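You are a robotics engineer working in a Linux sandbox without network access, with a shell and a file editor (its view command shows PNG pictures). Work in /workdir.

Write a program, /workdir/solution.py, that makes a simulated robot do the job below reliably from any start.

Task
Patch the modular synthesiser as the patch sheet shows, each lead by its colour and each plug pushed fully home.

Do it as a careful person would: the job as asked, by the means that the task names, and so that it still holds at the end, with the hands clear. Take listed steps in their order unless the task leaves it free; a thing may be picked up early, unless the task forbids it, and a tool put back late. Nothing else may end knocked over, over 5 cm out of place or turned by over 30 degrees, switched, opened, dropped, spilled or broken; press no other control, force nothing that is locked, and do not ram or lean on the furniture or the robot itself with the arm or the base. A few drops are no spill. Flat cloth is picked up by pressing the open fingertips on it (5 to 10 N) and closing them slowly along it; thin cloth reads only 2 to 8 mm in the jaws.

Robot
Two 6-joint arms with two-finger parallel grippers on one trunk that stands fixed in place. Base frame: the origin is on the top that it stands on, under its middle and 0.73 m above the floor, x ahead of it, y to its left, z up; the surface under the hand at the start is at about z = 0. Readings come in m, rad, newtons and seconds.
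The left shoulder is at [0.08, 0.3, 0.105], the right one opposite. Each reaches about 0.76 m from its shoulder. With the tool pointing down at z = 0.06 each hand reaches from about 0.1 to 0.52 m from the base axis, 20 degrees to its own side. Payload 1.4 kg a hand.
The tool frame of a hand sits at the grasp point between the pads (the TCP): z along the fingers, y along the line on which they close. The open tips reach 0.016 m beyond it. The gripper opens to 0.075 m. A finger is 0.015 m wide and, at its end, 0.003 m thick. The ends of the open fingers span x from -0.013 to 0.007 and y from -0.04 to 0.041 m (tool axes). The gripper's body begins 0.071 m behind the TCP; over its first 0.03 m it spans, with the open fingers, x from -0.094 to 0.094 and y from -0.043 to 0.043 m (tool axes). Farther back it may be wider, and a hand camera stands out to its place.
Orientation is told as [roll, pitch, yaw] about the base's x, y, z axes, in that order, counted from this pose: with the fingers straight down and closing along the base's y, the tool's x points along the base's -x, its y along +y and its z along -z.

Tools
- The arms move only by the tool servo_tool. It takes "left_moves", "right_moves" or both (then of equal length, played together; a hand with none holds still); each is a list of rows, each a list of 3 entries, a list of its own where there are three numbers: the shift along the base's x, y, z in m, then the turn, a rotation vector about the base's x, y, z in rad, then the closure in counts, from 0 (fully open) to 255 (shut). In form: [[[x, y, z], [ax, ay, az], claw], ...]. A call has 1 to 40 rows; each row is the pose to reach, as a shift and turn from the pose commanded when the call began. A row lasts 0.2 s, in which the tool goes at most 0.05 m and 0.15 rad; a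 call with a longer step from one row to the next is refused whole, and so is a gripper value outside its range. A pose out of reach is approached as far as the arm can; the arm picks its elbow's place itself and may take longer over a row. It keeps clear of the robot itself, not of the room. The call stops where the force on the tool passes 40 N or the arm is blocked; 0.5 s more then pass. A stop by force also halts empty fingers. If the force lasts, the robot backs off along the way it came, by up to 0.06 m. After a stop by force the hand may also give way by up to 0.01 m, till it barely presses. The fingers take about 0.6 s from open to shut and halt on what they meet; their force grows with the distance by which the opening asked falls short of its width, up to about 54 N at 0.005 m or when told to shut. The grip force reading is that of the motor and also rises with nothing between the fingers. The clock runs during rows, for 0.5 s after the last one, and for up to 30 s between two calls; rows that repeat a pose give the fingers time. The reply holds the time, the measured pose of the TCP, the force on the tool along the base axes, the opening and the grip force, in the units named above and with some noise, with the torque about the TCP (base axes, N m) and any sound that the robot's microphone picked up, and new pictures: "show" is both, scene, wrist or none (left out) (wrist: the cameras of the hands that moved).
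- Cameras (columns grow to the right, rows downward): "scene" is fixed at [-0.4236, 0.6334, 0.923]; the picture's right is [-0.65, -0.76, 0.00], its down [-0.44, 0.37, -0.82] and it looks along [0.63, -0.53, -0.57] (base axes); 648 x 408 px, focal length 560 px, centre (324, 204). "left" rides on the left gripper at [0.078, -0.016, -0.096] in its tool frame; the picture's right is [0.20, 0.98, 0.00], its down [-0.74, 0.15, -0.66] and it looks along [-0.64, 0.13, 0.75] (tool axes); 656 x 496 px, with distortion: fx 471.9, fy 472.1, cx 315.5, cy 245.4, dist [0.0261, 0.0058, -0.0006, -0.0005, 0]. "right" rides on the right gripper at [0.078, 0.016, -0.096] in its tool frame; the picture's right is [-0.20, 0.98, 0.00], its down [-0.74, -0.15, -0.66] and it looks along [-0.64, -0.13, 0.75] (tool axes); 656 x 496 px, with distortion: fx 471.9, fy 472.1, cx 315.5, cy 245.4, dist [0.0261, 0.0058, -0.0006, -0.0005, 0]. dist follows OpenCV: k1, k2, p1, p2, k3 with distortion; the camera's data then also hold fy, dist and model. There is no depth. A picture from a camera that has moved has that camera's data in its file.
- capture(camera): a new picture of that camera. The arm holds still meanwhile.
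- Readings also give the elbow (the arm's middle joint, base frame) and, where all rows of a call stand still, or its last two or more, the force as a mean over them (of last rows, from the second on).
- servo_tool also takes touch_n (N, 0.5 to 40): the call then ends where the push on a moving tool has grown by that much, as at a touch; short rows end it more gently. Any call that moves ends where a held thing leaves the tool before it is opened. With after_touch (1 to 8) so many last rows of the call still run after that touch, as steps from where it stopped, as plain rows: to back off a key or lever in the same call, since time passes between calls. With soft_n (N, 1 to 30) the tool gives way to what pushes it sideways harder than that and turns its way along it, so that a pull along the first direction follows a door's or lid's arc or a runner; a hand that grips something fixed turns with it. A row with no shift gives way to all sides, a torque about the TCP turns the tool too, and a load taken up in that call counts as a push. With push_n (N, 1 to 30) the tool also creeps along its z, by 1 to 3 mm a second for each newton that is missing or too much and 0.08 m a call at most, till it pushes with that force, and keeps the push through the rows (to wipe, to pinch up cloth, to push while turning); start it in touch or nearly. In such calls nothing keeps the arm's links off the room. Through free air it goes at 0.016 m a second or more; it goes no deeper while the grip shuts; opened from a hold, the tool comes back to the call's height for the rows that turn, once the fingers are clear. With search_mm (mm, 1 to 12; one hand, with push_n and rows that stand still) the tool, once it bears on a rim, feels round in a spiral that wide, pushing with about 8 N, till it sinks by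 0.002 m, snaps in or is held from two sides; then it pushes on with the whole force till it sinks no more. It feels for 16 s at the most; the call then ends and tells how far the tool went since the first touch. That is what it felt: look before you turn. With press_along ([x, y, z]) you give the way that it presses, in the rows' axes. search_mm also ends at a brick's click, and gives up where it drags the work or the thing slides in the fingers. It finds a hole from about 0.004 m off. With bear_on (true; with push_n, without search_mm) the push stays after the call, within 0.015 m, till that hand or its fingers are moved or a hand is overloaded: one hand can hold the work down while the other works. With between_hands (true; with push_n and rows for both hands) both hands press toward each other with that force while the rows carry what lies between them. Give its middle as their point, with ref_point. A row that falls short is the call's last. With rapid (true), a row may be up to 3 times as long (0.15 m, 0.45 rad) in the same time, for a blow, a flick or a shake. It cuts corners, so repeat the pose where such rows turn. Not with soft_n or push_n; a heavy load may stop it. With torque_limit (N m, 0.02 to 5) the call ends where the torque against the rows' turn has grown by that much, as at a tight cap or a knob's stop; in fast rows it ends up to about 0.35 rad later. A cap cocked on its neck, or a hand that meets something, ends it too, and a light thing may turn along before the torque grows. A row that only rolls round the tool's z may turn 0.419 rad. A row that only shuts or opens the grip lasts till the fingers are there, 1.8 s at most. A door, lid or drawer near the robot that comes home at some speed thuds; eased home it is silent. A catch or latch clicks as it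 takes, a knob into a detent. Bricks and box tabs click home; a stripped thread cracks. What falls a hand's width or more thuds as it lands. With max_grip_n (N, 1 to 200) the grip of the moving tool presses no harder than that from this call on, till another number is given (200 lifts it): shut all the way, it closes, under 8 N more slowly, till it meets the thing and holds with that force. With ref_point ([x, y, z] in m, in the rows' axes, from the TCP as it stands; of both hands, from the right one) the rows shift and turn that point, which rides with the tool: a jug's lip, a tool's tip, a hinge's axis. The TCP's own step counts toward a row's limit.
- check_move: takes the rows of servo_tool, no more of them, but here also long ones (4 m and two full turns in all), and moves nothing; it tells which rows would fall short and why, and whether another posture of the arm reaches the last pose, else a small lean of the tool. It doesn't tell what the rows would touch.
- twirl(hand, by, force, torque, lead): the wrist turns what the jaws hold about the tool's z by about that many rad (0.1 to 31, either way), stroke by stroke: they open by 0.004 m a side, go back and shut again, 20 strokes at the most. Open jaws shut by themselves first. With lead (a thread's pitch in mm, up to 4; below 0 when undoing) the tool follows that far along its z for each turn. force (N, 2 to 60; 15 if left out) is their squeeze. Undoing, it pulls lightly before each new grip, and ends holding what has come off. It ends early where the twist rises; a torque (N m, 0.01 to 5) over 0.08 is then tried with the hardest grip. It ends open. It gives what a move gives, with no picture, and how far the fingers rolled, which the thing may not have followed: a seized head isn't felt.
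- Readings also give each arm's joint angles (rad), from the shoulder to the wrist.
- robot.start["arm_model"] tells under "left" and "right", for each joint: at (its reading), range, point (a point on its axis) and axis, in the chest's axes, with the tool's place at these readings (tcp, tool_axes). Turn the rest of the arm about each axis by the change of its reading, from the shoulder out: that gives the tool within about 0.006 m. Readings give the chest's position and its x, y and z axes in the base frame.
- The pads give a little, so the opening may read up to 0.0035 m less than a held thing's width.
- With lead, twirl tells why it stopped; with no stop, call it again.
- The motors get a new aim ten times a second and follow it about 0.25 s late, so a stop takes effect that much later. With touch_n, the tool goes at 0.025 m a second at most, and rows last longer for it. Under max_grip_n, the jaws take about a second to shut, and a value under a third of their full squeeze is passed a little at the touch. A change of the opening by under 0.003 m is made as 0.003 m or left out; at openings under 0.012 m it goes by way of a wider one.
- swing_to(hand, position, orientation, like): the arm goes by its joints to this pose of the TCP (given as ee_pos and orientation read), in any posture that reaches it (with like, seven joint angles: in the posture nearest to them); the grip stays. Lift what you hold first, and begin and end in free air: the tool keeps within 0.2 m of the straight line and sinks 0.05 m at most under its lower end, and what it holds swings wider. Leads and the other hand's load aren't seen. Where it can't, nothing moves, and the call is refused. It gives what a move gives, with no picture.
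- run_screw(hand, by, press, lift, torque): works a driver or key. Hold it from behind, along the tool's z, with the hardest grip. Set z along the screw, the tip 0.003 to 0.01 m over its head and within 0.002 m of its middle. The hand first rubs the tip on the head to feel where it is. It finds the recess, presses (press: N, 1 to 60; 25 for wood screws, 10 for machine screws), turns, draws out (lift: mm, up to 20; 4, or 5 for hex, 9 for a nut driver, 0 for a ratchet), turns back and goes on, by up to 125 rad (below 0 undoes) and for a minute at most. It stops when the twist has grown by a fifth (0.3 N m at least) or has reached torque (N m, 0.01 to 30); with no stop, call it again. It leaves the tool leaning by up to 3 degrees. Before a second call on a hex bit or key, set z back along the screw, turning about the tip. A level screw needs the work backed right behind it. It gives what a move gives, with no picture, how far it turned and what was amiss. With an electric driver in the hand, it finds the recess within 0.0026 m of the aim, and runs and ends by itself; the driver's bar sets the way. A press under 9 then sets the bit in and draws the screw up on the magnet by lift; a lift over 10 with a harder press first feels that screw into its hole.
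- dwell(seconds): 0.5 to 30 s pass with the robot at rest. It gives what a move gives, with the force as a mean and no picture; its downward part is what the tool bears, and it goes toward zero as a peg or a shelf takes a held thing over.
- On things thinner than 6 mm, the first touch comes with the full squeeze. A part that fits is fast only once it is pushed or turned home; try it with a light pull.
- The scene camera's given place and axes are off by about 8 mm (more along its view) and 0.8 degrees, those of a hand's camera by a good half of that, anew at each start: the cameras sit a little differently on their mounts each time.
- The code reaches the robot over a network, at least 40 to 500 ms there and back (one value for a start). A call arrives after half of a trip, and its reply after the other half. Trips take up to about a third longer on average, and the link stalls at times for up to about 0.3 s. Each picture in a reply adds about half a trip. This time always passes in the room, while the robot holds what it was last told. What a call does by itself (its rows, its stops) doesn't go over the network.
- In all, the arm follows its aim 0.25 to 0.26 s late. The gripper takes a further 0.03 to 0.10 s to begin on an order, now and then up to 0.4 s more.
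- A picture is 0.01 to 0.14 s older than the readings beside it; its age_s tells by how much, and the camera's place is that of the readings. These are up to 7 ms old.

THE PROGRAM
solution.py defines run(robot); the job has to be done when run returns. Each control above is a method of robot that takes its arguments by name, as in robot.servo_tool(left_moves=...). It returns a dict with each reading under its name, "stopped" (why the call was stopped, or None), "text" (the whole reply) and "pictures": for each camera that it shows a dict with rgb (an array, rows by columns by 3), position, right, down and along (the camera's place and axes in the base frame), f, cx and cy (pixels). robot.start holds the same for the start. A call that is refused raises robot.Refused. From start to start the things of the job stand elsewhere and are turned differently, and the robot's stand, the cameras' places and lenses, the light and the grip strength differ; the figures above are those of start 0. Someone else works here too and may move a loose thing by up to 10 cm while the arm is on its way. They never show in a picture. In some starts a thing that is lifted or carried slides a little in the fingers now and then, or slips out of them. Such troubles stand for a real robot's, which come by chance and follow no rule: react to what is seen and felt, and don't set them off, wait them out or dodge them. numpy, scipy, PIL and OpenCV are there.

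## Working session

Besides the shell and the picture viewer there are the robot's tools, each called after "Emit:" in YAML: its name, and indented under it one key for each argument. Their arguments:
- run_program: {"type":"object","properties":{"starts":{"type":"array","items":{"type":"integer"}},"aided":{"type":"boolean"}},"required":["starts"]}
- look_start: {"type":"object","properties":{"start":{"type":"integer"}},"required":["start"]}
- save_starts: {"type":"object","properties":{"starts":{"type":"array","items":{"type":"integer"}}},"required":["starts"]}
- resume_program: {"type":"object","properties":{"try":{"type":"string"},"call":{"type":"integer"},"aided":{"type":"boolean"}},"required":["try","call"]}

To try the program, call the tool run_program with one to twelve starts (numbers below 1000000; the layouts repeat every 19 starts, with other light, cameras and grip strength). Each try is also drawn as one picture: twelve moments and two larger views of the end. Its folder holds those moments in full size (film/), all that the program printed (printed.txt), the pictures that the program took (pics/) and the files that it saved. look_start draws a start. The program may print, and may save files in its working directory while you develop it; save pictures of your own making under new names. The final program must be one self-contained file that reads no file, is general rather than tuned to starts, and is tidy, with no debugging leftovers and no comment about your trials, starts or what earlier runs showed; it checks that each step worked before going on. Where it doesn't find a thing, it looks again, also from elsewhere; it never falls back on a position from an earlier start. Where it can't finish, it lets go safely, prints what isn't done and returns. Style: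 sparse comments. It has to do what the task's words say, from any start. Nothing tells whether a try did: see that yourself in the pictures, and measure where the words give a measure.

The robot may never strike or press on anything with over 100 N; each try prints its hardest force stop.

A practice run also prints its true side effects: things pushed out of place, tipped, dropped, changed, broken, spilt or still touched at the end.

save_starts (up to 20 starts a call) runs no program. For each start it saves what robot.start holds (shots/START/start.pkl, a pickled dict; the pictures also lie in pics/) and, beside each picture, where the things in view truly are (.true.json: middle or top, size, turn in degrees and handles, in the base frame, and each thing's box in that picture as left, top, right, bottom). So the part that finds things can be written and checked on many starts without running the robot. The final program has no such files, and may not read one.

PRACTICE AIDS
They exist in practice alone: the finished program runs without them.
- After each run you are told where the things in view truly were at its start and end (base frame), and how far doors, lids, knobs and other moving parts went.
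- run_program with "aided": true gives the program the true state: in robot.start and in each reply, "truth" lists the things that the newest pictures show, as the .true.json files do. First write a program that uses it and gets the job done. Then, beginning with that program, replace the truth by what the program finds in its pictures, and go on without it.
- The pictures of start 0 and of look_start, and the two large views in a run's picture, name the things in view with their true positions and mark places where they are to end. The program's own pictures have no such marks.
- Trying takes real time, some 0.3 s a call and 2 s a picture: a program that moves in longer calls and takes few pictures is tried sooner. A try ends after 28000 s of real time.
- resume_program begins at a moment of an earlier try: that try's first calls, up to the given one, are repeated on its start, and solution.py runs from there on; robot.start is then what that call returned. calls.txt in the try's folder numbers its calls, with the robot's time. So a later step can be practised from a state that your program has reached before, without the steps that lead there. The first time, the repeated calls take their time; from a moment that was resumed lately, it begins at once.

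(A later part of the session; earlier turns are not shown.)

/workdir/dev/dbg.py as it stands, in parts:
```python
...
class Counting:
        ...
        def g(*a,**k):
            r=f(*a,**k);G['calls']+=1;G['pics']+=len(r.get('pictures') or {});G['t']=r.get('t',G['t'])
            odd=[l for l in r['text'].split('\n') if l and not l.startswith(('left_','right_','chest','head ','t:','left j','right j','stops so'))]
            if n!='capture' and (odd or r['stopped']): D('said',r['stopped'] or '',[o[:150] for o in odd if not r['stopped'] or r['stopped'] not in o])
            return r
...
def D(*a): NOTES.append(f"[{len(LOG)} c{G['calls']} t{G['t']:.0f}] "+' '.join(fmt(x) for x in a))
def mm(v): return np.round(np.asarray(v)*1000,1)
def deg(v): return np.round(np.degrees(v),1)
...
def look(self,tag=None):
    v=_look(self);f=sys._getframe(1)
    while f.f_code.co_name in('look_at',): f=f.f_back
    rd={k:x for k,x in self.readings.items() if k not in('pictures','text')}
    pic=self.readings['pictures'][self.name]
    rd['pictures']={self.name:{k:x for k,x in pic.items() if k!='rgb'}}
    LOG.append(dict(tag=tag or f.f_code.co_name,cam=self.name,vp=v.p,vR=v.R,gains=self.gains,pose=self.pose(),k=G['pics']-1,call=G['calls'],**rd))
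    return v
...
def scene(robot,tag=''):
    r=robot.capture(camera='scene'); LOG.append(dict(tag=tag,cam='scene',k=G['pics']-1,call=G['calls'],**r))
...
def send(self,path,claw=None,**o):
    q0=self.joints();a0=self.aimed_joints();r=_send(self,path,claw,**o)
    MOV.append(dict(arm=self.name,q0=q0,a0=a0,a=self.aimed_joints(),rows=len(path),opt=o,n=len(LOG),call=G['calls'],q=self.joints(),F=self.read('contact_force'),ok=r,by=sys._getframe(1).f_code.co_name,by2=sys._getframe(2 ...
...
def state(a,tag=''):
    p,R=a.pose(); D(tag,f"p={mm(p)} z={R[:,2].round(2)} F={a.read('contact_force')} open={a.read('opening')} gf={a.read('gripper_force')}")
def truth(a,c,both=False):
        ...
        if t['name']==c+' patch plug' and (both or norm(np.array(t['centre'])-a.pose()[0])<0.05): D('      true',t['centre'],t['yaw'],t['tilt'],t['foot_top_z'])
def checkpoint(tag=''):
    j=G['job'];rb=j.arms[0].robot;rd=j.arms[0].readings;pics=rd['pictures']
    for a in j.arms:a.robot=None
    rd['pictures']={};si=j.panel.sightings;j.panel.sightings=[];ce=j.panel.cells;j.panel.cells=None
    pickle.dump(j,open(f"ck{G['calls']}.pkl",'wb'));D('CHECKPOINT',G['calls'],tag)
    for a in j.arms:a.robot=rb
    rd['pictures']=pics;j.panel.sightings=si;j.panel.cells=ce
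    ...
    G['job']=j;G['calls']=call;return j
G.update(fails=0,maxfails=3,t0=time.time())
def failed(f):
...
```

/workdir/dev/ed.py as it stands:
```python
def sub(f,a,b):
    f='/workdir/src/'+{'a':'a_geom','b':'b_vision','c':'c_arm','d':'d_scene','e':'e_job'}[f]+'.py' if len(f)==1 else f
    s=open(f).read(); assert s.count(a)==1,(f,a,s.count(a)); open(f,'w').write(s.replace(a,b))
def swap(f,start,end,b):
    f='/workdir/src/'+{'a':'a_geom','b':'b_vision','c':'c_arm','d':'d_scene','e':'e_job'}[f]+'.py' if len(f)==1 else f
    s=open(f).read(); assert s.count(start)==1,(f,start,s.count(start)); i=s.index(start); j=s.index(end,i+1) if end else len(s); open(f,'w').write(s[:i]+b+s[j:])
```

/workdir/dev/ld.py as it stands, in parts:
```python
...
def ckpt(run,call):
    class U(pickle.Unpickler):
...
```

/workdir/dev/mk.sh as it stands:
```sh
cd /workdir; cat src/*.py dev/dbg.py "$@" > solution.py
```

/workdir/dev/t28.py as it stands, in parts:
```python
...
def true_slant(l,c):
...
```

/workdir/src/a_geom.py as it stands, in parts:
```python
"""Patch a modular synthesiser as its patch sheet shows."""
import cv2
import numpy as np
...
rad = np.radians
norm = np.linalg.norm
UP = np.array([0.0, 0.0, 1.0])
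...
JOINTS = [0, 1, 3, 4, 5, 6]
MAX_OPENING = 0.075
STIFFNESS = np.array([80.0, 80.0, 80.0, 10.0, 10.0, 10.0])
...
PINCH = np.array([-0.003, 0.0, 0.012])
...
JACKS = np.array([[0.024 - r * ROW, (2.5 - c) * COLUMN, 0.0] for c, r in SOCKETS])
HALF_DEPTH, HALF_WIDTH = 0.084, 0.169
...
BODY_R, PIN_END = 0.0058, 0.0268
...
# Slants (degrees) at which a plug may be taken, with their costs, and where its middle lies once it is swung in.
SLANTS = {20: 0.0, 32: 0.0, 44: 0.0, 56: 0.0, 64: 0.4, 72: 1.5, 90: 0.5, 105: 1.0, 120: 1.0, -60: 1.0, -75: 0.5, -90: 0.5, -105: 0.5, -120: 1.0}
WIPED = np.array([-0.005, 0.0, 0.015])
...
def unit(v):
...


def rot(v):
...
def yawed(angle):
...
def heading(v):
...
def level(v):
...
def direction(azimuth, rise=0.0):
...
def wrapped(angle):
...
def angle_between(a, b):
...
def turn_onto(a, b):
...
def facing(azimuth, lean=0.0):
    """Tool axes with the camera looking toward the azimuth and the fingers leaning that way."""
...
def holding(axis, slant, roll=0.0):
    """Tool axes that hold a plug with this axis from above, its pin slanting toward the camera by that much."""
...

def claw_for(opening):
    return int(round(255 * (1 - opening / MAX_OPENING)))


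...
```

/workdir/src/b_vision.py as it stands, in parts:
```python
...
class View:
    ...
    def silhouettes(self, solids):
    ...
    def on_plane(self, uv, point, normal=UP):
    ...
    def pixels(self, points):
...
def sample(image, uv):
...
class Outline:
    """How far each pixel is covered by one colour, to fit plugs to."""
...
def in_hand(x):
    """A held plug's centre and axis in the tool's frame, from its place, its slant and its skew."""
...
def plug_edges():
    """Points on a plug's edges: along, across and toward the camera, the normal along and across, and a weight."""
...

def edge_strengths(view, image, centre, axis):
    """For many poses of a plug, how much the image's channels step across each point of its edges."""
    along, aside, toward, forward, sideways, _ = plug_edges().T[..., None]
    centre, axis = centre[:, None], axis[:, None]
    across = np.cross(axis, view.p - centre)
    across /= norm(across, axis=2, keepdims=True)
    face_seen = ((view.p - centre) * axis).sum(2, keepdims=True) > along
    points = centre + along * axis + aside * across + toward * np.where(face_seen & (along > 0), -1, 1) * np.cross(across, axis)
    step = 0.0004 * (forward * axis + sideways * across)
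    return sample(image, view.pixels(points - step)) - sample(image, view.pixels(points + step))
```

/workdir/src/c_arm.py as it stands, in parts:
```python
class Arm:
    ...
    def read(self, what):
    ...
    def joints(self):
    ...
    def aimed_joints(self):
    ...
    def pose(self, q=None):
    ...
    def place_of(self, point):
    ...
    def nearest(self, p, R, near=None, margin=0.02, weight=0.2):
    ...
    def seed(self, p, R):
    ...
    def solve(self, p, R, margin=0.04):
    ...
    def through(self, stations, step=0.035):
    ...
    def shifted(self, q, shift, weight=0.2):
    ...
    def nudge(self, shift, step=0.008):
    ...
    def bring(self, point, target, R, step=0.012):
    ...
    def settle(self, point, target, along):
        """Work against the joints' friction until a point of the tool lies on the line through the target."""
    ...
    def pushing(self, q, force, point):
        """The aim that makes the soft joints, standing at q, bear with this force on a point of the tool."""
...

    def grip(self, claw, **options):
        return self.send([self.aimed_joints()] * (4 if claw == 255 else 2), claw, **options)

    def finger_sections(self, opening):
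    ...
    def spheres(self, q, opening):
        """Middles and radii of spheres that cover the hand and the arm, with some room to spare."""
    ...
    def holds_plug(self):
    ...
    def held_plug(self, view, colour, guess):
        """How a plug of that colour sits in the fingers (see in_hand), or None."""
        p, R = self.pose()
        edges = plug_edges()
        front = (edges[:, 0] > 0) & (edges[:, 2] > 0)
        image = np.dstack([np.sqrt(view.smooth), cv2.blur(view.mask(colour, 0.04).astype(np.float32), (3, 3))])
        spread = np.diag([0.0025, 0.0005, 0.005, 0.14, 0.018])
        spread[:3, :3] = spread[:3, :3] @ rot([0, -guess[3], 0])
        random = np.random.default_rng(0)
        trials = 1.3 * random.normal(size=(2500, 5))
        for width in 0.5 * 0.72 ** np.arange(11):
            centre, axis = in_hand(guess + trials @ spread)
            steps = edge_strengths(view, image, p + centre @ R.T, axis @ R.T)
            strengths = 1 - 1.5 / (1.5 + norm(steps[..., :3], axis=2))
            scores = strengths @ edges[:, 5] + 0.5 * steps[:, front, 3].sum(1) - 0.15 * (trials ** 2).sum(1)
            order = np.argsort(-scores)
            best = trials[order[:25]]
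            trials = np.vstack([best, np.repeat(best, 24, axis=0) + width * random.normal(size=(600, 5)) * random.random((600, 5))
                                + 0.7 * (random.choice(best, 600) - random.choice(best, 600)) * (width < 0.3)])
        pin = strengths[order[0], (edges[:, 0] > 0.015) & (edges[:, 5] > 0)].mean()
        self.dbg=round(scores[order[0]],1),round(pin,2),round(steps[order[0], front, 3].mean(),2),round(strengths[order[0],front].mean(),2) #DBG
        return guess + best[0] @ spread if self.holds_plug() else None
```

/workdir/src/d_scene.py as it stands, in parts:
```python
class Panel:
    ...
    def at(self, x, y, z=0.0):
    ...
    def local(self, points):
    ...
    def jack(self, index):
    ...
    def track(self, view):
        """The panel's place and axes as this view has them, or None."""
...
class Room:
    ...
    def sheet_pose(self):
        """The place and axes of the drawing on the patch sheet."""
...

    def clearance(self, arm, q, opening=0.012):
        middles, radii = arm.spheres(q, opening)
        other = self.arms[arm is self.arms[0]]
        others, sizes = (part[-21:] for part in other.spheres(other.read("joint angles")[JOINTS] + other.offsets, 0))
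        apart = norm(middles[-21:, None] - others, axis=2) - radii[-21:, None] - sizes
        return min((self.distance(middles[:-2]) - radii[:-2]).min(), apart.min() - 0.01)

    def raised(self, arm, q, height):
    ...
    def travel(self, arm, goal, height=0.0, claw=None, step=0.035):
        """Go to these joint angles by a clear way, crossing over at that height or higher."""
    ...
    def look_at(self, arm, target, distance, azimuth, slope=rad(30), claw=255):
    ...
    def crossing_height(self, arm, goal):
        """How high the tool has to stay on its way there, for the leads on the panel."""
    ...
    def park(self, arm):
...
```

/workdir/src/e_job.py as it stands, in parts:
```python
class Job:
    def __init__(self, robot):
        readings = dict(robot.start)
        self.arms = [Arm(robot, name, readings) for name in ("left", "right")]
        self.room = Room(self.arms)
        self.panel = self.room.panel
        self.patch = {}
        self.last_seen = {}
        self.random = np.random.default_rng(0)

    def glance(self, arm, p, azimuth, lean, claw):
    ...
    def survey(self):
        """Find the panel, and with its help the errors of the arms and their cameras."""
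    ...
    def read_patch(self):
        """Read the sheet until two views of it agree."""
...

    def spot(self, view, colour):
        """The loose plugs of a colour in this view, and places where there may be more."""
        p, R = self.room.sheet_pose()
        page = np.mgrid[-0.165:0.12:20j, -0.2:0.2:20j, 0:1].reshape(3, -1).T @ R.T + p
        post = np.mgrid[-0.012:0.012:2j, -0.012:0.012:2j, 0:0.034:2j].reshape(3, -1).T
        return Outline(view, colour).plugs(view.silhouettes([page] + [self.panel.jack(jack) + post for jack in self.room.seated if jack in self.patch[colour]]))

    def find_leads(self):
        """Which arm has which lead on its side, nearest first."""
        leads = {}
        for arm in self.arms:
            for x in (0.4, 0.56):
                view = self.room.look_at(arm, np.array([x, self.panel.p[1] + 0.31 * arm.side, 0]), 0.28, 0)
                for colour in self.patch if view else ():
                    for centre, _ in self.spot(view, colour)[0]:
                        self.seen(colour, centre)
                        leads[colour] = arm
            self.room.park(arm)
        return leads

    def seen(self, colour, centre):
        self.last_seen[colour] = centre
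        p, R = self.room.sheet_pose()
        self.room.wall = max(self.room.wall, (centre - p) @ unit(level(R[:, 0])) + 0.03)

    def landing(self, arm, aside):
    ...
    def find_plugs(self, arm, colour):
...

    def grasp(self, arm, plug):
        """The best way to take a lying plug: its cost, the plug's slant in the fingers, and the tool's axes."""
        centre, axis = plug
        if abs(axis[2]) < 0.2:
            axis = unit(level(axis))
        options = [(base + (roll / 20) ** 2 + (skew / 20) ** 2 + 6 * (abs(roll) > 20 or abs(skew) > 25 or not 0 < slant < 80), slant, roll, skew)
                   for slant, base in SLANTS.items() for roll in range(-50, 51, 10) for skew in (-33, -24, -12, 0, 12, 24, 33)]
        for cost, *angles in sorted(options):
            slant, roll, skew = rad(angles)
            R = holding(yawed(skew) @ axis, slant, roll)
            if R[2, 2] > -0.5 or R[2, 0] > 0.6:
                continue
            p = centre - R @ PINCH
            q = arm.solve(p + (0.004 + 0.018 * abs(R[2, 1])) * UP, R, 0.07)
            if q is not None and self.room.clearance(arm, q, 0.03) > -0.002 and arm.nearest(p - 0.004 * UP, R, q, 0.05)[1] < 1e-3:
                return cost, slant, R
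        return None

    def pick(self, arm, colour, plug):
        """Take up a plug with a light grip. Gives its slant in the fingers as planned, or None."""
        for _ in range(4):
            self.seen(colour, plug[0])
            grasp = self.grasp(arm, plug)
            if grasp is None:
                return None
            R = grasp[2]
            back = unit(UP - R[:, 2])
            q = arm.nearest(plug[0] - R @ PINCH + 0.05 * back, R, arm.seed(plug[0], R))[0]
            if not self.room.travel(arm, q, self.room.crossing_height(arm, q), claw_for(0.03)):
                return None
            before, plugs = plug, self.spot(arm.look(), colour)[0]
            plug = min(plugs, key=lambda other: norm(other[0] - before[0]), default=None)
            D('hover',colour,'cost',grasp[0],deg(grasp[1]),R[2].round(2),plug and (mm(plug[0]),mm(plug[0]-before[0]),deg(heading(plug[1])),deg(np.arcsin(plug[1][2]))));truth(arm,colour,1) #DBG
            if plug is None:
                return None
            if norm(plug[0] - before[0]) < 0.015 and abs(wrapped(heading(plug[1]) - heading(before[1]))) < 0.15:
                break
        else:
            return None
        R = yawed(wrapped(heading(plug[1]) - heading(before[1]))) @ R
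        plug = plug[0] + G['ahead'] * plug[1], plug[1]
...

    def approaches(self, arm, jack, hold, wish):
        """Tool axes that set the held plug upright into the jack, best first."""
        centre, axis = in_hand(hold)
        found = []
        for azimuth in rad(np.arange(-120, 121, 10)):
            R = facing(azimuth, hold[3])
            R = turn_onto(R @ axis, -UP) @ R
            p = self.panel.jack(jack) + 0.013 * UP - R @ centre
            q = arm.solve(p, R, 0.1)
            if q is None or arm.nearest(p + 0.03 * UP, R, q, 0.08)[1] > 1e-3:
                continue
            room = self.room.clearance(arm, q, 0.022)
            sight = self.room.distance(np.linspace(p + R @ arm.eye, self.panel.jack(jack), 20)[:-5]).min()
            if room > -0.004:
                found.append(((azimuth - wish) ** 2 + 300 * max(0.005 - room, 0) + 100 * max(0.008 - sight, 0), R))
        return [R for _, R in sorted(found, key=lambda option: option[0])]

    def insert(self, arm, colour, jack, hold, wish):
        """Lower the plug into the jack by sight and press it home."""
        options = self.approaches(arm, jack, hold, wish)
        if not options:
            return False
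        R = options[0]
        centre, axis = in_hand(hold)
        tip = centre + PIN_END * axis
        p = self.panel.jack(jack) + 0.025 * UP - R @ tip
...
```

View /workdir/pics/z.png

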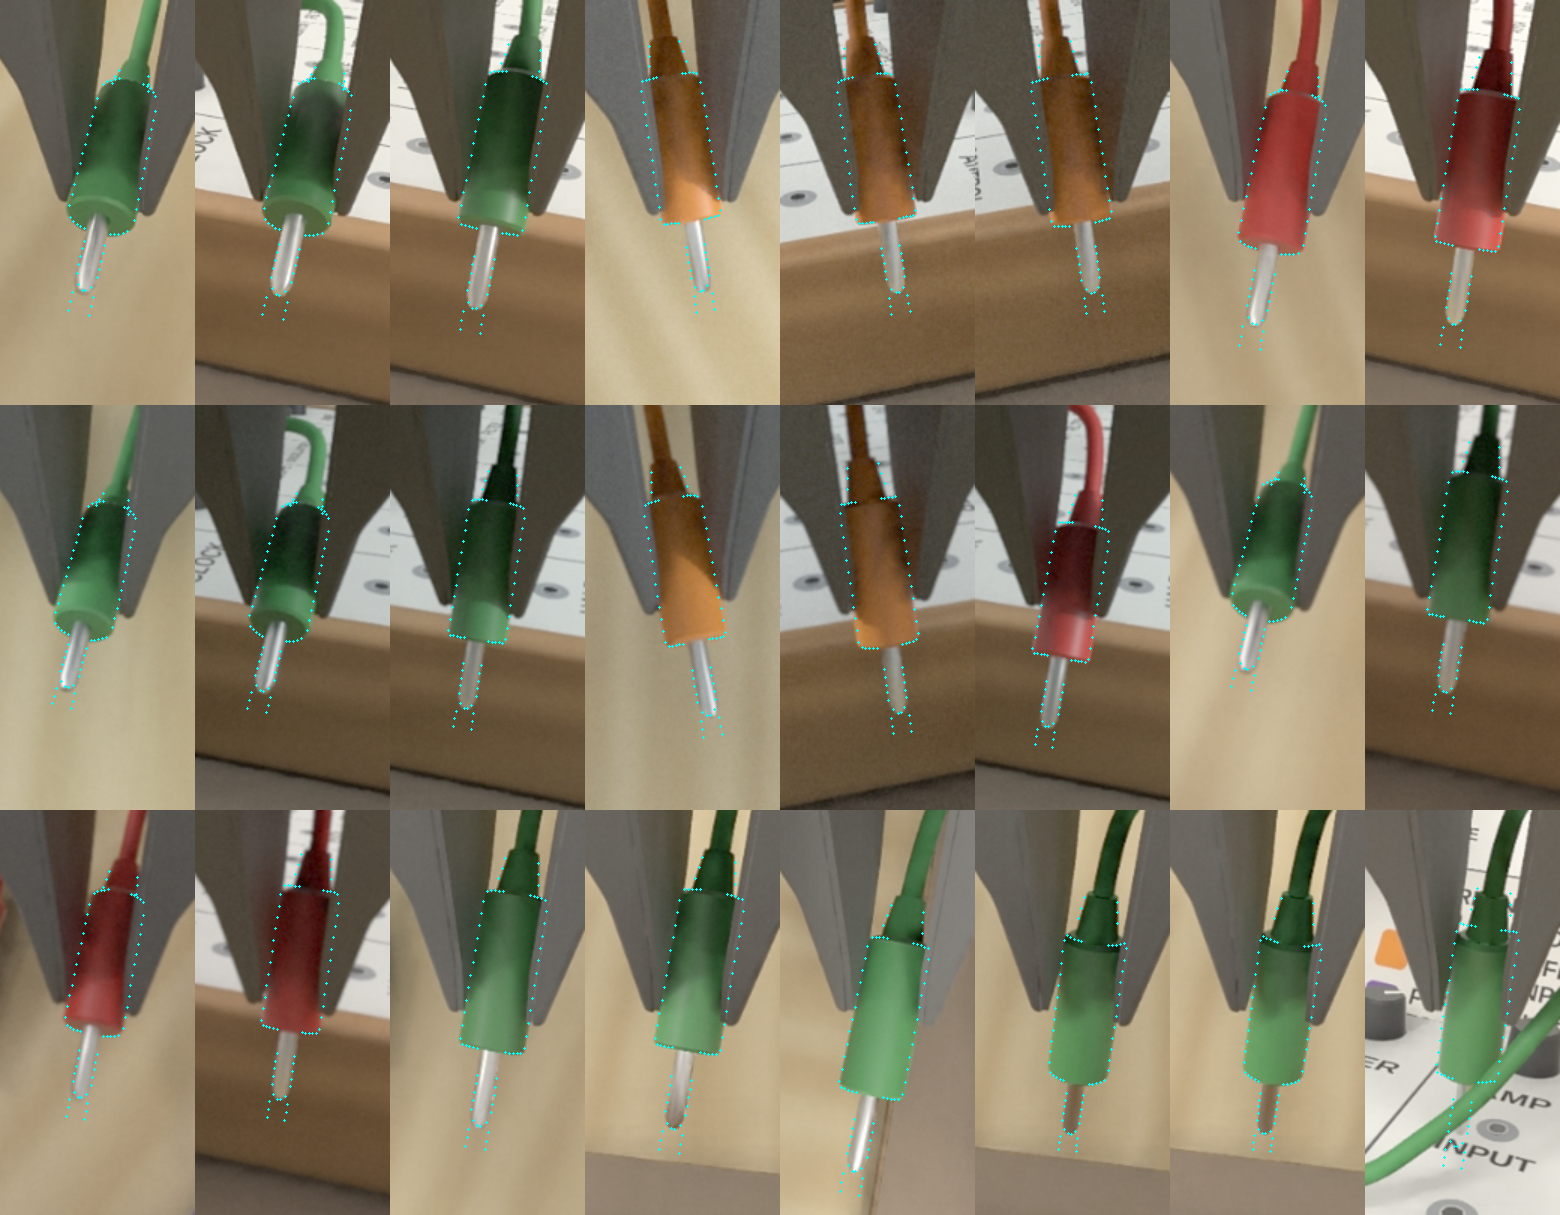

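```bash
cd /workdir && python3 - <<'E'
exec(open('dev/ed.py').read())
swap('a','SLANTS =','# Hue','''SLANTS = {22: 0.3, 32: 0.0, 46: 0.3, 60: 0.4, 68: 0.7, 76: 1.2, 84: 2.0, 92: 5.0, 105: 9.0, 120: 9.5,
          -60: 9.5, -75: 9.0, -90: 8.5, -105: 9.0, -120: 9.5}
WIPED = np.array([-0.004, 0.0, 0.018])

''')
sub('b','''def edge_strengths(''','''EDGES = plug_edges()


def edge_strengths(''')
sub('b','plug_edges().T','EDGES.T')
swap('c','''        edges = plug_edges()
''','        image =','''        front = (EDGES[:, 0] > 0) & (EDGES[:, 2] > 0)
''')
sub('c','strengths @ edges[:, 5]','strengths @ EDGES[:, 5]')
swap('c','        pin = strengths[',None,'''        hold = guess + best[0] @ spread
        centre, axis = in_hand(hold)
        coloured = sample(image[..., 3], view.pixels(p + (centre + np.outer([0, 0.004, 0.008, 0.02, 0.023], axis)) @ R.T))
        D('hold',mm(hold[:3]),deg(hold[3:]),round(scores[order[0]],1),coloured.round(1),self.read('opening'),true_slant(self,colour)) #DBG
        fits = scores[order[0]] > 25 and coloured[:3].max() > 0.5 and coloured[3:].min() < 0.5
        return hold if fits and self.holds_plug() else None
''')
sub('c','''    def grip(self, claw, **options):
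        return self.send([self.aimed_joints()] * (4 if claw == 255 else 2), claw, **options)
''','''    def grip(self, claw, force=200):
        return self.send([self.aimed_joints()] * 3, claw, max_grip_n=force)
''')
sub('d','''    def clearance(self, arm, q, opening=0.012):
        middles, radii = arm.spheres(q, opening)
''','''    def clearance(self, arm, q, opening=0.012, lift=0.0):
        middles, radii = arm.spheres(q, opening)
        middles += lift * UP
''')
swap('e','    def spot(self','    def find_leads','''    def spot(self, view, colour):
        """The loose plugs of a colour in this view, and places where there may be more."""
        p, R = self.room.sheet_pose()
        page = np.mgrid[-0.165:0.12:20j, -0.2:0.2:20j, 0:1].reshape(3, -1).T @ R.T + p
        post = np.mgrid[-0.012:0.012:2j, -0.012:0.012:2j, 0:0.034:2j].reshape(3, -1).T
        posts = [self.panel.jack(jack) + post for jack in self.patch[colour] if jack in self.room.seated]
        found, hints = Outline(view, colour).plugs(view.silhouettes([page] + posts))
        plugs = []
        for centre, axis in found:
            if centre[2] < BODY_R:
                centre = view.on_plane(view.pixels(centre), BODY_R * UP)[0]
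            plugs.append((centre, unit(level(axis)) if abs(axis[2]) < 0.22 else axis))
        return plugs, hints

''')
swap('e','    def find_leads','    def seen','''    def find_leads(self):
        """Note where each lead lies, and which arm has it on its side."""
        for places in (((0.4, 0), (0.56, 0)), ((0.34, 25), (0.48, -20), (0.64, 10))):
            for arm in self.arms:
                for x, azimuth in places:
                    target = np.array([x, self.panel.p[1] + 0.31 * arm.side, 0])
                    view = self.room.look_at(arm, target, 0.28, rad(azimuth) * arm.side)
                    for colour in self.patch if view else ():
                        for centre, _ in self.spot(view, colour)[0]:
                            self.seen(colour, centre)
                            self.hands[colour] = arm
                self.room.park(arm)
            D('leads',{c:mm(p) for c,p in self.last_seen.items()}) #DBG
            if len(self.hands) == len(self.patch):
                return

''')
sub('e','''        self.last_seen = {}
''','''        self.last_seen = {}
        self.hands = {}
''')
swap('e','    def grasp(self','    def approaches','''    def grasp(self, arm, plug):
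        """The best way to take a loose plug: its cost, the plug's slant in the fingers, and the tool's axes."""
        options = []
        for skew, roll, slant in product((0, -12, 12, -24, 24, -33, 33), range(-170, 181, 10), SLANTS):
            R = holding(yawed(rad(skew)) @ plug[1], rad(slant), rad(roll))
            if R[2, 2] < -0.5 and R[2, 0] < 0.6 and abs(R[2, 1]) < 0.78:
                options.append((SLANTS[slant] + (R[2, 1] / 0.34) ** 2 + (skew / 18) ** 2, rad(slant), R))
        for cost, slant, R in sorted(options, key=lambda option: option[0]):
            p, uneven = plug[0] - R @ in_hand(planned_hold(slant))[0], abs(R[2, 1])
            q = arm.solve(p, R, 0.07)
            if q is not None and self.room.clearance(arm, q, 0.012, 0.002 + 0.006 * uneven) > 0 \\
                    and self.room.clearance(arm, q, PICK_OPENING, 0.003 + 0.016 * uneven) > 0:
                return cost, slant, R
        return None

    def pick(self, arm, colour, plug, grasp):
        """Take up a plug. Gives the way it should sit in the fingers, or None."""
        for _ in range(4):
            self.seen(colour, plug[0])
            hold, R = planned_hold(grasp[1]), grasp[2]
            back = unit(UP - R[:, 2])
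            q = arm.nearest(plug[0] - R @ hold[:3] + 0.05 * back, R, arm.seed(plug[0], R))[0]
            if not self.room.travel(arm, q, self.room.crossing_height(arm, q), claw_for(PICK_OPENING)):
                return None
            before, plugs = plug, self.spot(arm.look(), colour)[0]
            plug = min(plugs, key=lambda other: norm(other[0] - before[0]), default=None)
            D('hover',colour,'cost',grasp[0],deg(grasp[1]),R[2].round(2),plug and (mm(self.panel.local(plug[0])),mm(plug[0]-before[0]),deg(heading(plug[1])),deg(np.arcsin(plug[1][2]))));truth(arm,colour,1) #DBG
            if plug is None:
                return None
            if norm(plug[0] - before[0]) < 0.015 and angle_between(plug[1], before[1]) < 0.3:
                break
            grasp = self.grasp(arm, plug)
            if grasp is None:
                return None
        else:
            return None
        lying = abs(plug[1][2]) < 0.4
        if lying:
            R = yawed(wrapped(heading(plug[1]) - heading(before[1]))) @ R
        arm.bring(hold[:3], plug[0] + 0.016 * UP, R)
        arm.settle(hold[:3], plug[0], UP)
        arm.nudge((plug[0][2] - arm.place_of(hold[:3])[2] - (0.009 if lying else 0.004)) * UP, 0.006)
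        arm.grip(255)
        state(arm,'gripped');D('   pinch-plug',mm(arm.place_of(hold[:3])-plug[0]));truth(arm,colour) #DBG
        if 0.002 < arm.read("opening") < 0.0128:
            arm.nudge(0.06 * back, 0.015)
            if arm.read("opening") > 0.002:
                return hold
        self.let_go(arm, PICK_OPENING)
        return None

    def haul(self, arm):
        """Lift a lead so that its other plug comes down beside the synthesiser."""
        R = rot([0, -rad(40), 0]) @ facing(rad(60) * arm.side)
        self.room.travel(arm, arm.nearest(self.landing(arm, 0.29) + 0.32 * UP, R, margin=0.1, weight=0.02)[0], 0.12, step=0.025)

    def lay_down(self, arm, colour, hold):
        """Put the held plug beside the synthesiser, turned so that it is easy to take."""
        centre, axis = in_hand(hold)
        fixed = [arm.side * JACKS[jack, 1] for jack in self.patch[colour] if jack in self.room.seated]
        spot = self.landing(arm, np.clip(fixed[0] + 0.2, 0.215, 0.28) if fixed else 0.24)
        spot[2] = max((centre + PIN_END * axis)[2] + 0.008, 0.028)
        for turn in (110, 90, 70, 140) if fixed else (-90, -110, -70, 90):
            R = holding(direction(heading(spot - arm.base) + rad(turn) * arm.side), np.sign(hold[3]) * np.pi / 2)
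            q = arm.solve(spot, R)
            if q is not None and self.room.clearance(arm, q) > 0:
                break
        else:
            q = arm.nearest(spot + 0.02 * UP, facing(0))[0]
        above = arm.shifted(q, 0.04 * UP)
        if self.room.travel(arm, above, self.room.crossing_height(arm, above), step=0.025):
            arm.nudge(-0.04 * UP)
        D('laid',turn,mm(arm.pose()[0]-spot)) #DBG
        self.last_seen[colour] = level(arm.pose()[0])
        self.let_go(arm)

    def let_go(self, arm, opening=0.022):
        arm.grip(claw_for(opening))
        arm.send(arm.through([arm.shifted(arm.aimed_joints(), height * UP, weight) for height, weight in ((0.04, 0.2), (0.09, 0.02))], 0.015))

    def locate(self, view):
        """The panel's place and axes as this view has them."""
        return self.panel.track(view)

    def wipe(self, arm, colour, hold, slant):
        """Swing the lightly held plug toward the fingers' line by stroking its pin against the synthesiser's cheek."""
        first, last = np.clip(hold[3] - rad(60), 0, rad(15)), (slant - rad(26)) / 1.2

        def poses(p, R, x, oblique):
            azimuth = heading(R[:, 0]) + arm.side * (np.pi / 2 - oblique)
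            tilts, leans = np.linspace(max(hold[3] - first, rad(35)), rad(25), 5), np.linspace(first, last - 0.4 * (oblique - rad(10)), 5)
            arc = [(0.029 * np.sin(tilt) * np.cos(oblique) - 0.009, 0.029 * np.cos(tilt) - 0.032, lean) for tilt, lean in zip(tilts, leans)]
            stations = [(0.045, 0.04, first), (0.045, *arc[0][1:]), *arc, (-0.005, *arc[-1][1:])]
            return [(p + R @ [x, arm.side * (HALF_WIDTH + out), z] - facing(azimuth, lean) @ PINCH, facing(azimuth, lean)) for out, z, lean in stations]

        def possible(way):
            qs = [arm.solve(*pose, 0.06) for pose in poses(self.panel.p, self.panel.R, *way)[1::6]]
            return all(q is not None for q in qs) and self.room.clearance(arm, qs[0]) > 0

        way = next(filter(possible, [(x, rad(oblique)) for oblique in (5, 12, 20, 28, 36, 45) for x in (0.0, 0.045, -0.045)]), None)
        p, R = self.panel.at(-0.05, arm.side * (HALF_WIDTH - 0.02), 0.11), self.panel.R @ facing(rad(12) * arm.side)
        p[0] = max(p[0], 0.17)
        q = arm.nearest(p, R, arm.seed(p, R))[0]
        found = way and self.room.travel(arm, q, 0.12, step=0.025) and self.locate(arm.look())
        D('wipe',way,deg(slant),'found',found and mm(found[0]-self.panel.p)) #DBG
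        if not found:
            return None
        path = [arm.nearest(*pose, arm.seed(*pose))[0] for pose in poses(*found, *way)]
        if not arm.send(arm.through([self.room.raised(arm, path[0], 0.15), *path[:2]], 0.025)):
            return None
        arm.grip(255, 3)
        arm.send(arm.through(path[2:], 0.007))
        D('   wiped',mm((arm.place_of(PINCH)-found[0])@found[1]-[0,HALF_WIDTH*arm.side,0]),arm.read('contact_force'),arm.read('gripper_force'),arm.read('opening')) #DBG
        arm.send(arm.through([arm.shifted(arm.aimed_joints(), 0.06 * arm.side * self.panel.R[:, 1] + 0.015 * UP)], 0.012), max_grip_n=200)
        return arm.held_plug(arm.look(), colour, np.r_[hold[:3] + WIPED - PINCH - 0.002 * UP, slant + rad(3), 0])

''')
sub('a','''def claw_for''','''def planned_hold(slant):
    """Where a plug is to sit in the fingers (see in_hand): the flatter it is taken, the nearer to its pin."""
    ahead = np.clip(0.006 * (abs(slant) - rad(60)), -0.004, 0.003)
    return np.r_[PINCH - ahead * np.array([np.sin(slant), 0, np.cos(slant)]), slant, 0]


def claw_for''')
sub('a','MAX_OPENING = 0.075','MAX_OPENING, PICK_OPENING = 0.075, 0.028')
sub('a','import cv2','from itertools import product\n\nimport cv2')
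swap('e','    def insert(self',None,'''    def insert(self, arm, colour, jack, hold, R):
        """Lower the plug into the jack by sight and press it home."""
        centre, axis = in_hand(hold)
        tip = centre + PIN_END * axis
        p = self.panel.jack(jack) + 0.025 * UP - R @ tip
        q = arm.nearest(p, R, arm.seed(p, R))[0]
        D('insert',colour,jack,'az',deg(heading(-R[:,0])),'tip',mm(tip)) #DBG
        if not self.room.travel(arm, q, 0.165 if self.room.seated else 0.11, step=0.025):
            return False
        arm.sounds, down, misses = "", False, 0
        for _ in range(24):
            view = arm.look()
            found = self.locate(view)
            if not found or not arm.holds_plug() or misses > 4:
                D('   lost',found is None,misses) #DBG
                break
            origin, axes = found
            off = (arm.place_of(tip) - origin) @ axes - JACKS[jack]
            D('   off',mm(off),'DOWN' if down else '','tilt',deg(angle_between(arm.pose()[1]@axis,-axes[:,2])),'shift',mm(origin+axes@JACKS[jack]-self.panel.jack(jack)),arm.read('contact_force')) #DBG
            if down and off[2] < -0.004:
                if self.press(arm, tip, -axes[:, 2]):
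                    return True
                arm.look();truth(arm,colour) #DBG
                break
            if down:
                p, R = arm.pose()
                tip += 0.7 * ((view.on_plane(view.pixels(p + R @ tip), origin, axes[:, 2])[0] - p) @ R - tip)
                D('   tip',mm(tip));truth(arm,colour) #DBG
                arm.send(arm.through([arm.shifted(arm.joints(), 0.012 * UP)], 0.008))
                down, misses = False, misses + 1
            elif off[2] > 0.012:
                upright = turn_onto(arm.pose()[1] @ axis, -axes[:, 2])
                aim, aimed = arm.pose(arm.aimed_joints())
                arm.bring(tip, aim + aimed @ tip - axes @ (off - 0.008 * UP), upright @ aimed, 0.006)
            elif norm(off[:2]) > 0.0009:
                arm.nudge(-axes @ ((off - 0.005 * UP) * [0.7, 0.7, 0.5]), 0.003)
            else:
                q = arm.shifted(arm.aimed_joints(), -(off[2] + 0.009) * axes[:, 2])
                arm.send(arm.through([q, arm.pushing(q, -5 * axes[:, 2], tip)], 0.004))
                down = True
        arm.send(arm.through([arm.shifted(arm.joints(), height * UP) for height in (0.02, 0.045)], 0.008))
        return False

    def press(self, arm, tip, way):
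        """Push harder and harder until the plug snaps home."""
        for force in (15, 22, 28, 34):
            if "snap" not in arm.sounds:
                arm.send(arm.through([arm.pushing(arm.joints(), force * way, tip)], 0.008))
                D('   press',force,arm.read('contact_force')) #DBG
        arm.send(arm.through([arm.shifted(arm.joints(), 0.004 * UP)], 0.015))
        return "snap" in arm.sounds

    def take(self, arm, colour):
        grasps = [(plug, self.grasp(arm, plug)) for plug in self.find_plugs(arm, colour)]
        grasps = [(plug, grasp) for plug, grasp in grasps if grasp]
        return self.pick(arm, colour, *min(grasps, key=lambda pair: pair[1][0] - pair[0][0][0])) if grasps else None

    def plug_in(self, arm, colour):
        """One go at the lead's next plug."""
        jacks = sorted(self.open_jacks(colour), key=lambda jack: -arm.side * JACKS[jack, 1])
        planned = self.take(arm, colour)
        if planned is None:
            return
        hold = arm.held_plug(arm.look(), colour, planned) if 0 < planned[3] < rad(100) else None
        if len(jacks) == 2:
            self.haul(arm)
        self.last_seen[colour] = self.landing(arm, 0.24)
        wish = rad(30) * arm.side
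        slants = (slant for slant in rad([26, 32, 38, 44]) if self.approaches(arm, jacks[0], np.r_[WIPED, slant - rad(4), 0], wish))
        slant = next(slants, rad(30))
        for _ in range(2):
            if hold is not None and hold[3] > max(slant + rad(6), rad(42)):
                hold = self.wipe(arm, colour, hold, slant)
        options = [] if hold is None else self.approaches(arm, jacks[0], hold, wish)
        for _ in range(2):
            if not options or not arm.holds_plug():
                break
            if self.insert(arm, colour, jacks[0], hold, options[0]):
                self.room.seated[jacks[0]] = colour
                self.let_go(arm)
                scene(arm.robot,'seated');truth(arm,colour,1) #DBG
                return
            options = [R for R in options if angle_between(R[:, 1], options[0][:, 1]) > rad(25)]
        if arm.read("opening") > 0.002:
            self.lay_down(arm, colour, planned if hold is None else hold)

    def open_jacks(self, colour):
        return [jack for jack in self.patch[colour] if jack not in self.room.seated]

    def work(self):
        for colour in sorted(self.hands, key=lambda colour: self.last_seen[colour][0]):
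            arm = self.hands[colour]
            for _ in range(5):
                if not self.open_jacks(colour):
                    break
                checkpoint(colour);n=len(self.room.seated) #DBG
                self.plug_in(arm, colour)
                failed(n==len(self.room.seated)) #DBG
            self.room.park(arm)
        print(len(self.room.seated),'seated;',G['fails'],'fails') #DBG


def run(robot):
    job = Job(robot)
    if job.survey() and job.read_patch():
        job.find_leads()
        job.work()
''')
sub('/workdir/dev/dbg.py','def checkpoint(','''def true_slant(a,c):
    p,R=a.pose();T=[t for t in a.readings.get('truth') or [] if t['name']==c+' patch plug' and norm(t['centre']-p)<0.05]
    if not T: return ''
    t=min(T,key=lambda t:norm(t['centre']-p));al=np.arange(0,120.,0.5);tilt=np.degrees(np.arccos(-(R[2,0]*np.sin(rad(al))+R[2,2]*np.cos(rad(al)))));k=tilt.argmin()
    return f"true {al[k+abs(tilt[k:]-t['tilt']).argmin()]}"
def checkpoint(''')
sub('/workdir/dev/dbg.py','maxfails=3','maxfails=6')
E
sh dev/mk.sh; python3 - <<'E'
exec(open('/workdir/dev/ld.py').read())
j=ckpt('019_start9',45);j.room.wall=0.3
for c,h,r in (([0.42,0.28,0.006],-80,0),([0.55,0.3,0.006],-110,0),([0.62,0.3,0.006],-90,0),([0.66,0.3,0.006],-90,0),([0.70,0.3,0.006],-90,0),([0.236,0.229,0.018],148,-30),([0.28,0.225,0.014],90,0),([0.28,0.21,0.035],90,-75),([0.33,0.25,0.006],10,0)):
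    t=time.time();g=j.grasp(j.arms[0],(np.array(c),direction(rad(h),rad(r))));print(c,h,r,g and (round(g[0],2),deg(g[1]),g[2][2].round(2)),round(time.time()-t,2))
E
```

```text
[0.42, 0.28, 0.006] -80 0 (np.float64(0.4), np.float64(60.0), array([ 0.5 ,  0.  , -0.87])) 0.24
[0.55, 0.3, 0.006] -110 0 (np.float64(1.41), np.float64(68.0), array([ 0.37, -0.17, -0.91])) 0.43
[0.62, 0.3, 0.006] -90 0 (np.float64(1.11), np.float64(60.0), array([ 0.49, -0.17, -0.85])) 0.38
[0.66, 0.3, 0.006] -90 0 (np.float64(1.86), np.float64(60.0), array([ 0.47, -0.34, -0.81])) 0.56
[0.7, 0.3, 0.006] -90 0 (np.float64(3.01), np.float64(60.0), array([ 0.43, -0.5 , -0.75])) 1.13
[0.236, 0.229, 0.018] 148 -30 (np.float64(0.4), np.float64(60.0), array([ 0.,  0., -1.])) 0.24
[0.28, 0.225, 0.014] 90 0 (np.float64(5.0), np.float64(92.0), array([-0.03,  0.  , -1.  ])) 0.53
[0.28, 0.21, 0.035] 90 -75 (np.float64(0.0), np.float64(32.0), array([-0.29,  0.  , -0.96])) 0.24
[0.33, 0.25, 0.006] 10 0 (np.float64(8.5), np.float64(-90.0), array([-0.,  0., -1.])) 0.46
```

Emit:
run_program:
  starts: [9,3,14,2]
  aided: true

```text
start 9: the program ran to its end; ended at 450 s after 258 calls; force stops 1, the hardest at 40 N; side effects: none; picture: runs/023_start9/film.png
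truly, at the start (base frame, m): red patch lead middle [0.552, 0.393, 0.003]; red patch plug middle [0.518, 0.302, 0.006], turned 159.0 degrees; red patch plug middle [0.557, 0.287, 0.006], turned 159.0 degrees; yellow patch lead middle [0.597, -0.347, 0.003]; yellow patch plug middle [0.603, -0.245, 0.006], turned 165.0 degrees; yellow patch plug middle [0.644, -0.256, 0.006], turned 165.0 degrees; blue patch lead middle [0.524, -0.392, 0.003]; blue patch plug middle [0.502, -0.292, 0.006], turned -179.0 degrees; blue patch plug middle [0.544, -0.292, 0.006], turned -179.0 degrees; green patch lead middle [0.424, 0.384, 0.003]; green patch plug middle [0.429, 0.282, 0.006], turned -166.0 degrees; green patch plug middle [0.469, 0.292, 0.006], turned -166.0 degrees; orange patch lead middle [0.418, -0.353, 0.003]; orange patch plug middle [0.426, -0.251, 0.006], turned 164.0 degrees; orange patch plug middle [0.466, -0.262, 0.006], turned 164.0 degrees; purple patch lead middle [0.6, 0.46, 0.003]
truly, at the end (base frame, m): red patch lead middle [0.552, 0.393, 0.003]; red patch plug middle [0.518, 0.302, 0.006], turned 159.0 degrees; red patch plug middle [0.557, 0.287, 0.006], turned 159.0 degrees; yellow patch lead middle [0.597, -0.347, 0.003]; yellow patch plug middle [0.603, -0.245, 0.006], turned 165.0 degrees; yellow patch plug middle [0.644, -0.256, 0.006], turned 165.0 degrees; blue patch lead middle [0.334, -0.301, 0.018]; blue patch plug middle [0.293, -0.219, 0.058], turned -150.0 degrees; blue patch plug middle [0.233, -0.305, 0.006], turned -76.0 degrees; green patch lead middle [0.275, 0.343, 0.015]; green patch plug middle [0.193, 0.319, 0.006], turned 144.0 degrees; green patch plug middle [0.362, 0.374, 0.006], turned -130.0 degrees; orange patch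 lead middle [0.354, -0.247, 0.114]; orange patch plug middle [0.292, -0.173, 0.064], turned -86.0 degrees; orange patch plug middle [0.374, -0.209, 0.064], turned -116.0 degrees; purple patch lead middle [0.6, 0.46, 0.003]
truly, parts that move: cooler swing button slides from 0 (shut) to 1 (open) mm: -0 at the start, -0 to -0 on the way, -0 at the end
gave up {13: 'orange', 12: 'orange'}

start 3: the program ran to its end; ended at 471 s after 329 calls; force stops 0; side effects: none; picture: runs/023_start3/film.png
truly, at the start (base frame, m): red patch lead middle [0.449, 0.485, 0.003]; red patch plug middle [0.461, 0.383, 0.006], turned -162.0 degrees; red patch plug middle [0.501, 0.396, 0.006], turned -162.0 degrees; yellow patch lead middle [0.548, -0.285, 0.003]; blue patch lead middle [0.517, -0.33, 0.005]; blue patch plug middle [0.468, -0.238, 0.006], turned -161.0 degrees; blue patch plug middle [0.513, -0.229, 0.006], turned -167.0 degrees; green patch lead middle [0.38, 0.448, 0.003]; green patch plug middle [0.37, 0.346, 0.006], turned -173.0 degrees; green patch plug middle [0.412, 0.351, 0.006], turned -173.0 degrees; orange patch lead middle [0.377, -0.319, 0.003]; orange patch plug middle [0.37, -0.217, 0.006], turned 172.0 degrees; orange patch plug middle [0.412, -0.223, 0.006], turned 172.0 degrees; purple patch lead middle [0.561, 0.444, 0.003]; purple patch plug middle [0.538, 0.345, 0.006], turned 179.0 degrees; purple patch plug middle [0.58, 0.344, 0.006], turned 179.0 degrees
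truly, at the end (base frame, m): red patch lead middle [0.449, 0.485, 0.003]; red patch plug middle [0.461, 0.383, 0.006], turned -162.0 degrees; red patch plug middle [0.501, 0.396, 0.006], turned -162.0 degrees; yellow patch lead middle [0.548, -0.285, 0.003]; yellow patch plug middle [0.554, -0.182, 0.006], turned 166.0 degrees; yellow patch plug middle [0.593, -0.193, 0.006], turned 166.0 degrees; blue patch lead middle [0.517, -0.33, 0.005]; blue patch plug middle [0.468, -0.238, 0.006], turned -161.0 degrees; blue patch plug middle [0.513, -0.229, 0.006], turned -167.0 degrees; green patch lead middle [0.341, 0.176, 0.09]; green patch plug middle [0.308, 0.251, 0.016], turned 86.0 degrees; green patch plug middle [0.267, 0.093, 0.063], turned 130.0 degrees; orange patch lead middle [0.277, -0.042, 0.072]; purple patch lead middle [0.561, 0.444, 0.003]; modular synthesiser middle [0.279, 0.066, 0.037], turned -95.0 degrees; brown work board middle [0.279, 0.066, 0.004], turned -95.0 degrees
truly, parts that move: cooler swing button slides from 0 (shut) to 1 (open) mm: -0 at the start, -0 to -0 on the way, -0 at the end; cooler cool button slides from 0 (shut) to 1 (open) mm: -0 at the start, -0 to -0 on the way, -0 at the end; cooler speed button slides from 0 (shut) to 1 (open) mm: -0 at the start, -0 to -0 on the way, -0 at the end; cooler power button slides from 0 (shut) to 1 (open) mm: -0 at the start, -0 to -0 on the way, -0 at the end
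gave up {13: 'orange', 6: 'green'}

start 14: the program ran to its end; ended at 1003 s after 670 calls; force stops 1, the hardest at 40 N; side effects: synth orange lead is still touched; picture: runs/023_start14/film.png
truly, at the start (base frame, m): red patch lead middle [0.485, 0.275, 0.003]; red patch plug middle [0.47, 0.173, 0.006], turned -176.0 degrees; red patch plug middle [0.512, 0.176, 0.006], turned -176.0 degrees; yellow patch lead middle [0.599, -0.508, 0.003]; yellow patch plug middle [0.588, -0.406, 0.006], turned -161.0 degrees; blue patch lead middle [0.528, -0.444, 0.003]; blue patch plug middle [0.479, -0.356, 0.006], turned -157.0 degrees; blue patch plug middle [0.518, -0.34, 0.006], turned -157.0 degrees; green patch lead middle [0.405, 0.284, 0.003]; green patch plug middle [0.374, 0.187, 0.006], turned 174.0 degrees; green patch plug middle [0.416, 0.182, 0.006], turned 174.0 degrees; orange patch lead middle [0.419, -0.438, 0.003]; orange patch plug middle [0.373, -0.347, 0.006], turned -166.0 degrees; orange patch plug middle [0.414, -0.336, 0.006], turned -166.0 degrees; purple patch lead middle [0.604, 0.276, 0.003]; patch sheet middle [0.512, -0.08, 0.133], turned -91.0 degrees
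truly, at the end (base frame, m): red patch lead middle [0.314, 0.028, 0.088]; red patch plug middle [0.271, 0.065, 0.063], turned 93.0 degrees; red patch plug middle [0.273, -0.039, 0.063], turned -64.0 degrees; yellow patch lead middle [0.6, -0.508, 0.003]; yellow patch plug middle [0.549, -0.42, 0.006], turned -160.0 degrees; blue patch lead middle [0.275, -0.244, 0.066]; blue patch plug middle [0.275, -0.143, 0.063], turned -131.0 degrees; blue patch plug middle [0.378, -0.334, 0.008], turned 59.0 degrees; green patch lead middle [0.22, -0.148, 0.083]; green patch plug middle [0.236, -0.039, 0.063], turned 124.0 degrees; green patch plug middle [0.238, -0.195, 0.063], turned -110.0 degrees; orange patch lead middle [0.239, -0.213, 0.101]; orange patch plug middle [0.201, -0.144, 0.063], turned -63.0 degrees; orange patch plug middle [0.275, -0.194, 0.063], turned -149.0 degrees; purple patch lead middle [0.604, 0.276, 0.003]; modular synthesiser middle [0.251, -0.065, 0.037], turned -89.0 degrees
truly, parts that move: cooler cool button slides from 0 (shut) to 1 (open) mm: -0 at the start, -0 to -0 on the way, -0 at the end; cooler speed button slides from 0 (shut) to 1 (open) mm: -0 at the start, -0 to -0 on the way, -0 at the end; cooler swing button slides from 0 (shut) to 1 (open) mm: -0 at the start, -0 to -0 on the way, -0 at the end
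gave up {6: 'green', 14: 'green', 13: 'orange', 12: 'orange', 0: 'red', 5: 'red', 10: 'blue'}

start 2: the program ran to its end; ended at 472 s after 294 calls; force stops 0; side effects: none; picture: runs/023_start2/film.png
truly, at the start (base frame, m): red patch lead middle [0.421, 0.352, 0.003]; red patch plug middle [0.402, 0.251, 0.006], turned -179.0 degrees; red patch plug middle [0.444, 0.252, 0.006], turned -179.0 degrees; yellow patch lead middle [0.534, -0.461, 0.003]; yellow patch plug middle [0.496, -0.366, 0.006], turned -170.0 degrees; yellow patch plug middle [0.537, -0.359, 0.006], turned -170.0 degrees; blue patch lead middle [0.453, -0.415, 0.003]; blue patch plug middle [0.41, -0.322, 0.006], turned -167.0 degrees; blue patch plug middle [0.451, -0.312, 0.006], turned -167.0 degrees; green patch lead middle [0.329, 0.35, 0.003]; green patch plug middle [0.326, 0.247, 0.006], turned -170.0 degrees; green patch plug middle [0.367, 0.255, 0.006], turned -170.0 degrees; orange patch lead middle [0.353, -0.389, 0.003]; orange patch plug middle [0.332, -0.289, 0.006], turned 180.0 degrees; orange patch plug middle [0.374, -0.289, 0.006], turned -180.0 degrees; purple patch lead middle [0.558, 0.387, 0.003]
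truly, at the end (base frame, m): red patch lead middle [0.303, 0.149, 0.081]; red patch plug middle [0.257, 0.244, 0.009], turned 30.0 degrees; red patch plug middle [0.23, 0.105, 0.063], turned 130.0 degrees; yellow patch lead middle [0.534, -0.461, 0.003]; yellow patch plug middle [0.496, -0.366, 0.006], turned -170.0 degrees; yellow patch plug middle [0.537, -0.359, 0.006], turned -170.0 degrees; blue patch lead middle [0.453, -0.415, 0.003]; blue patch plug middle [0.41, -0.322, 0.006], turned -167.0 degrees; blue patch plug middle [0.451, -0.312, 0.006], turned -167.0 degrees; green patch lead middle [0.206, 0.107, 0.067]; green patch plug middle [0.187, 0.003, 0.063], turned 113.0 degrees; green patch plug middle [0.227, 0.193, 0.008], turned 59.0 degrees; orange patch lead middle [0.203, -0.103, 0.144]; orange patch plug middle [0.144, -0.099, 0.063], turned -42.0 degrees; purple patch lead middle [0.558, 0.387, 0.003]; purple patch plug middle [0.5, 0.309, 0.006], turned 145.0 degrees
gave up {6: 'green', 13: 'orange', 12: 'orange', 0: 'red'}
```

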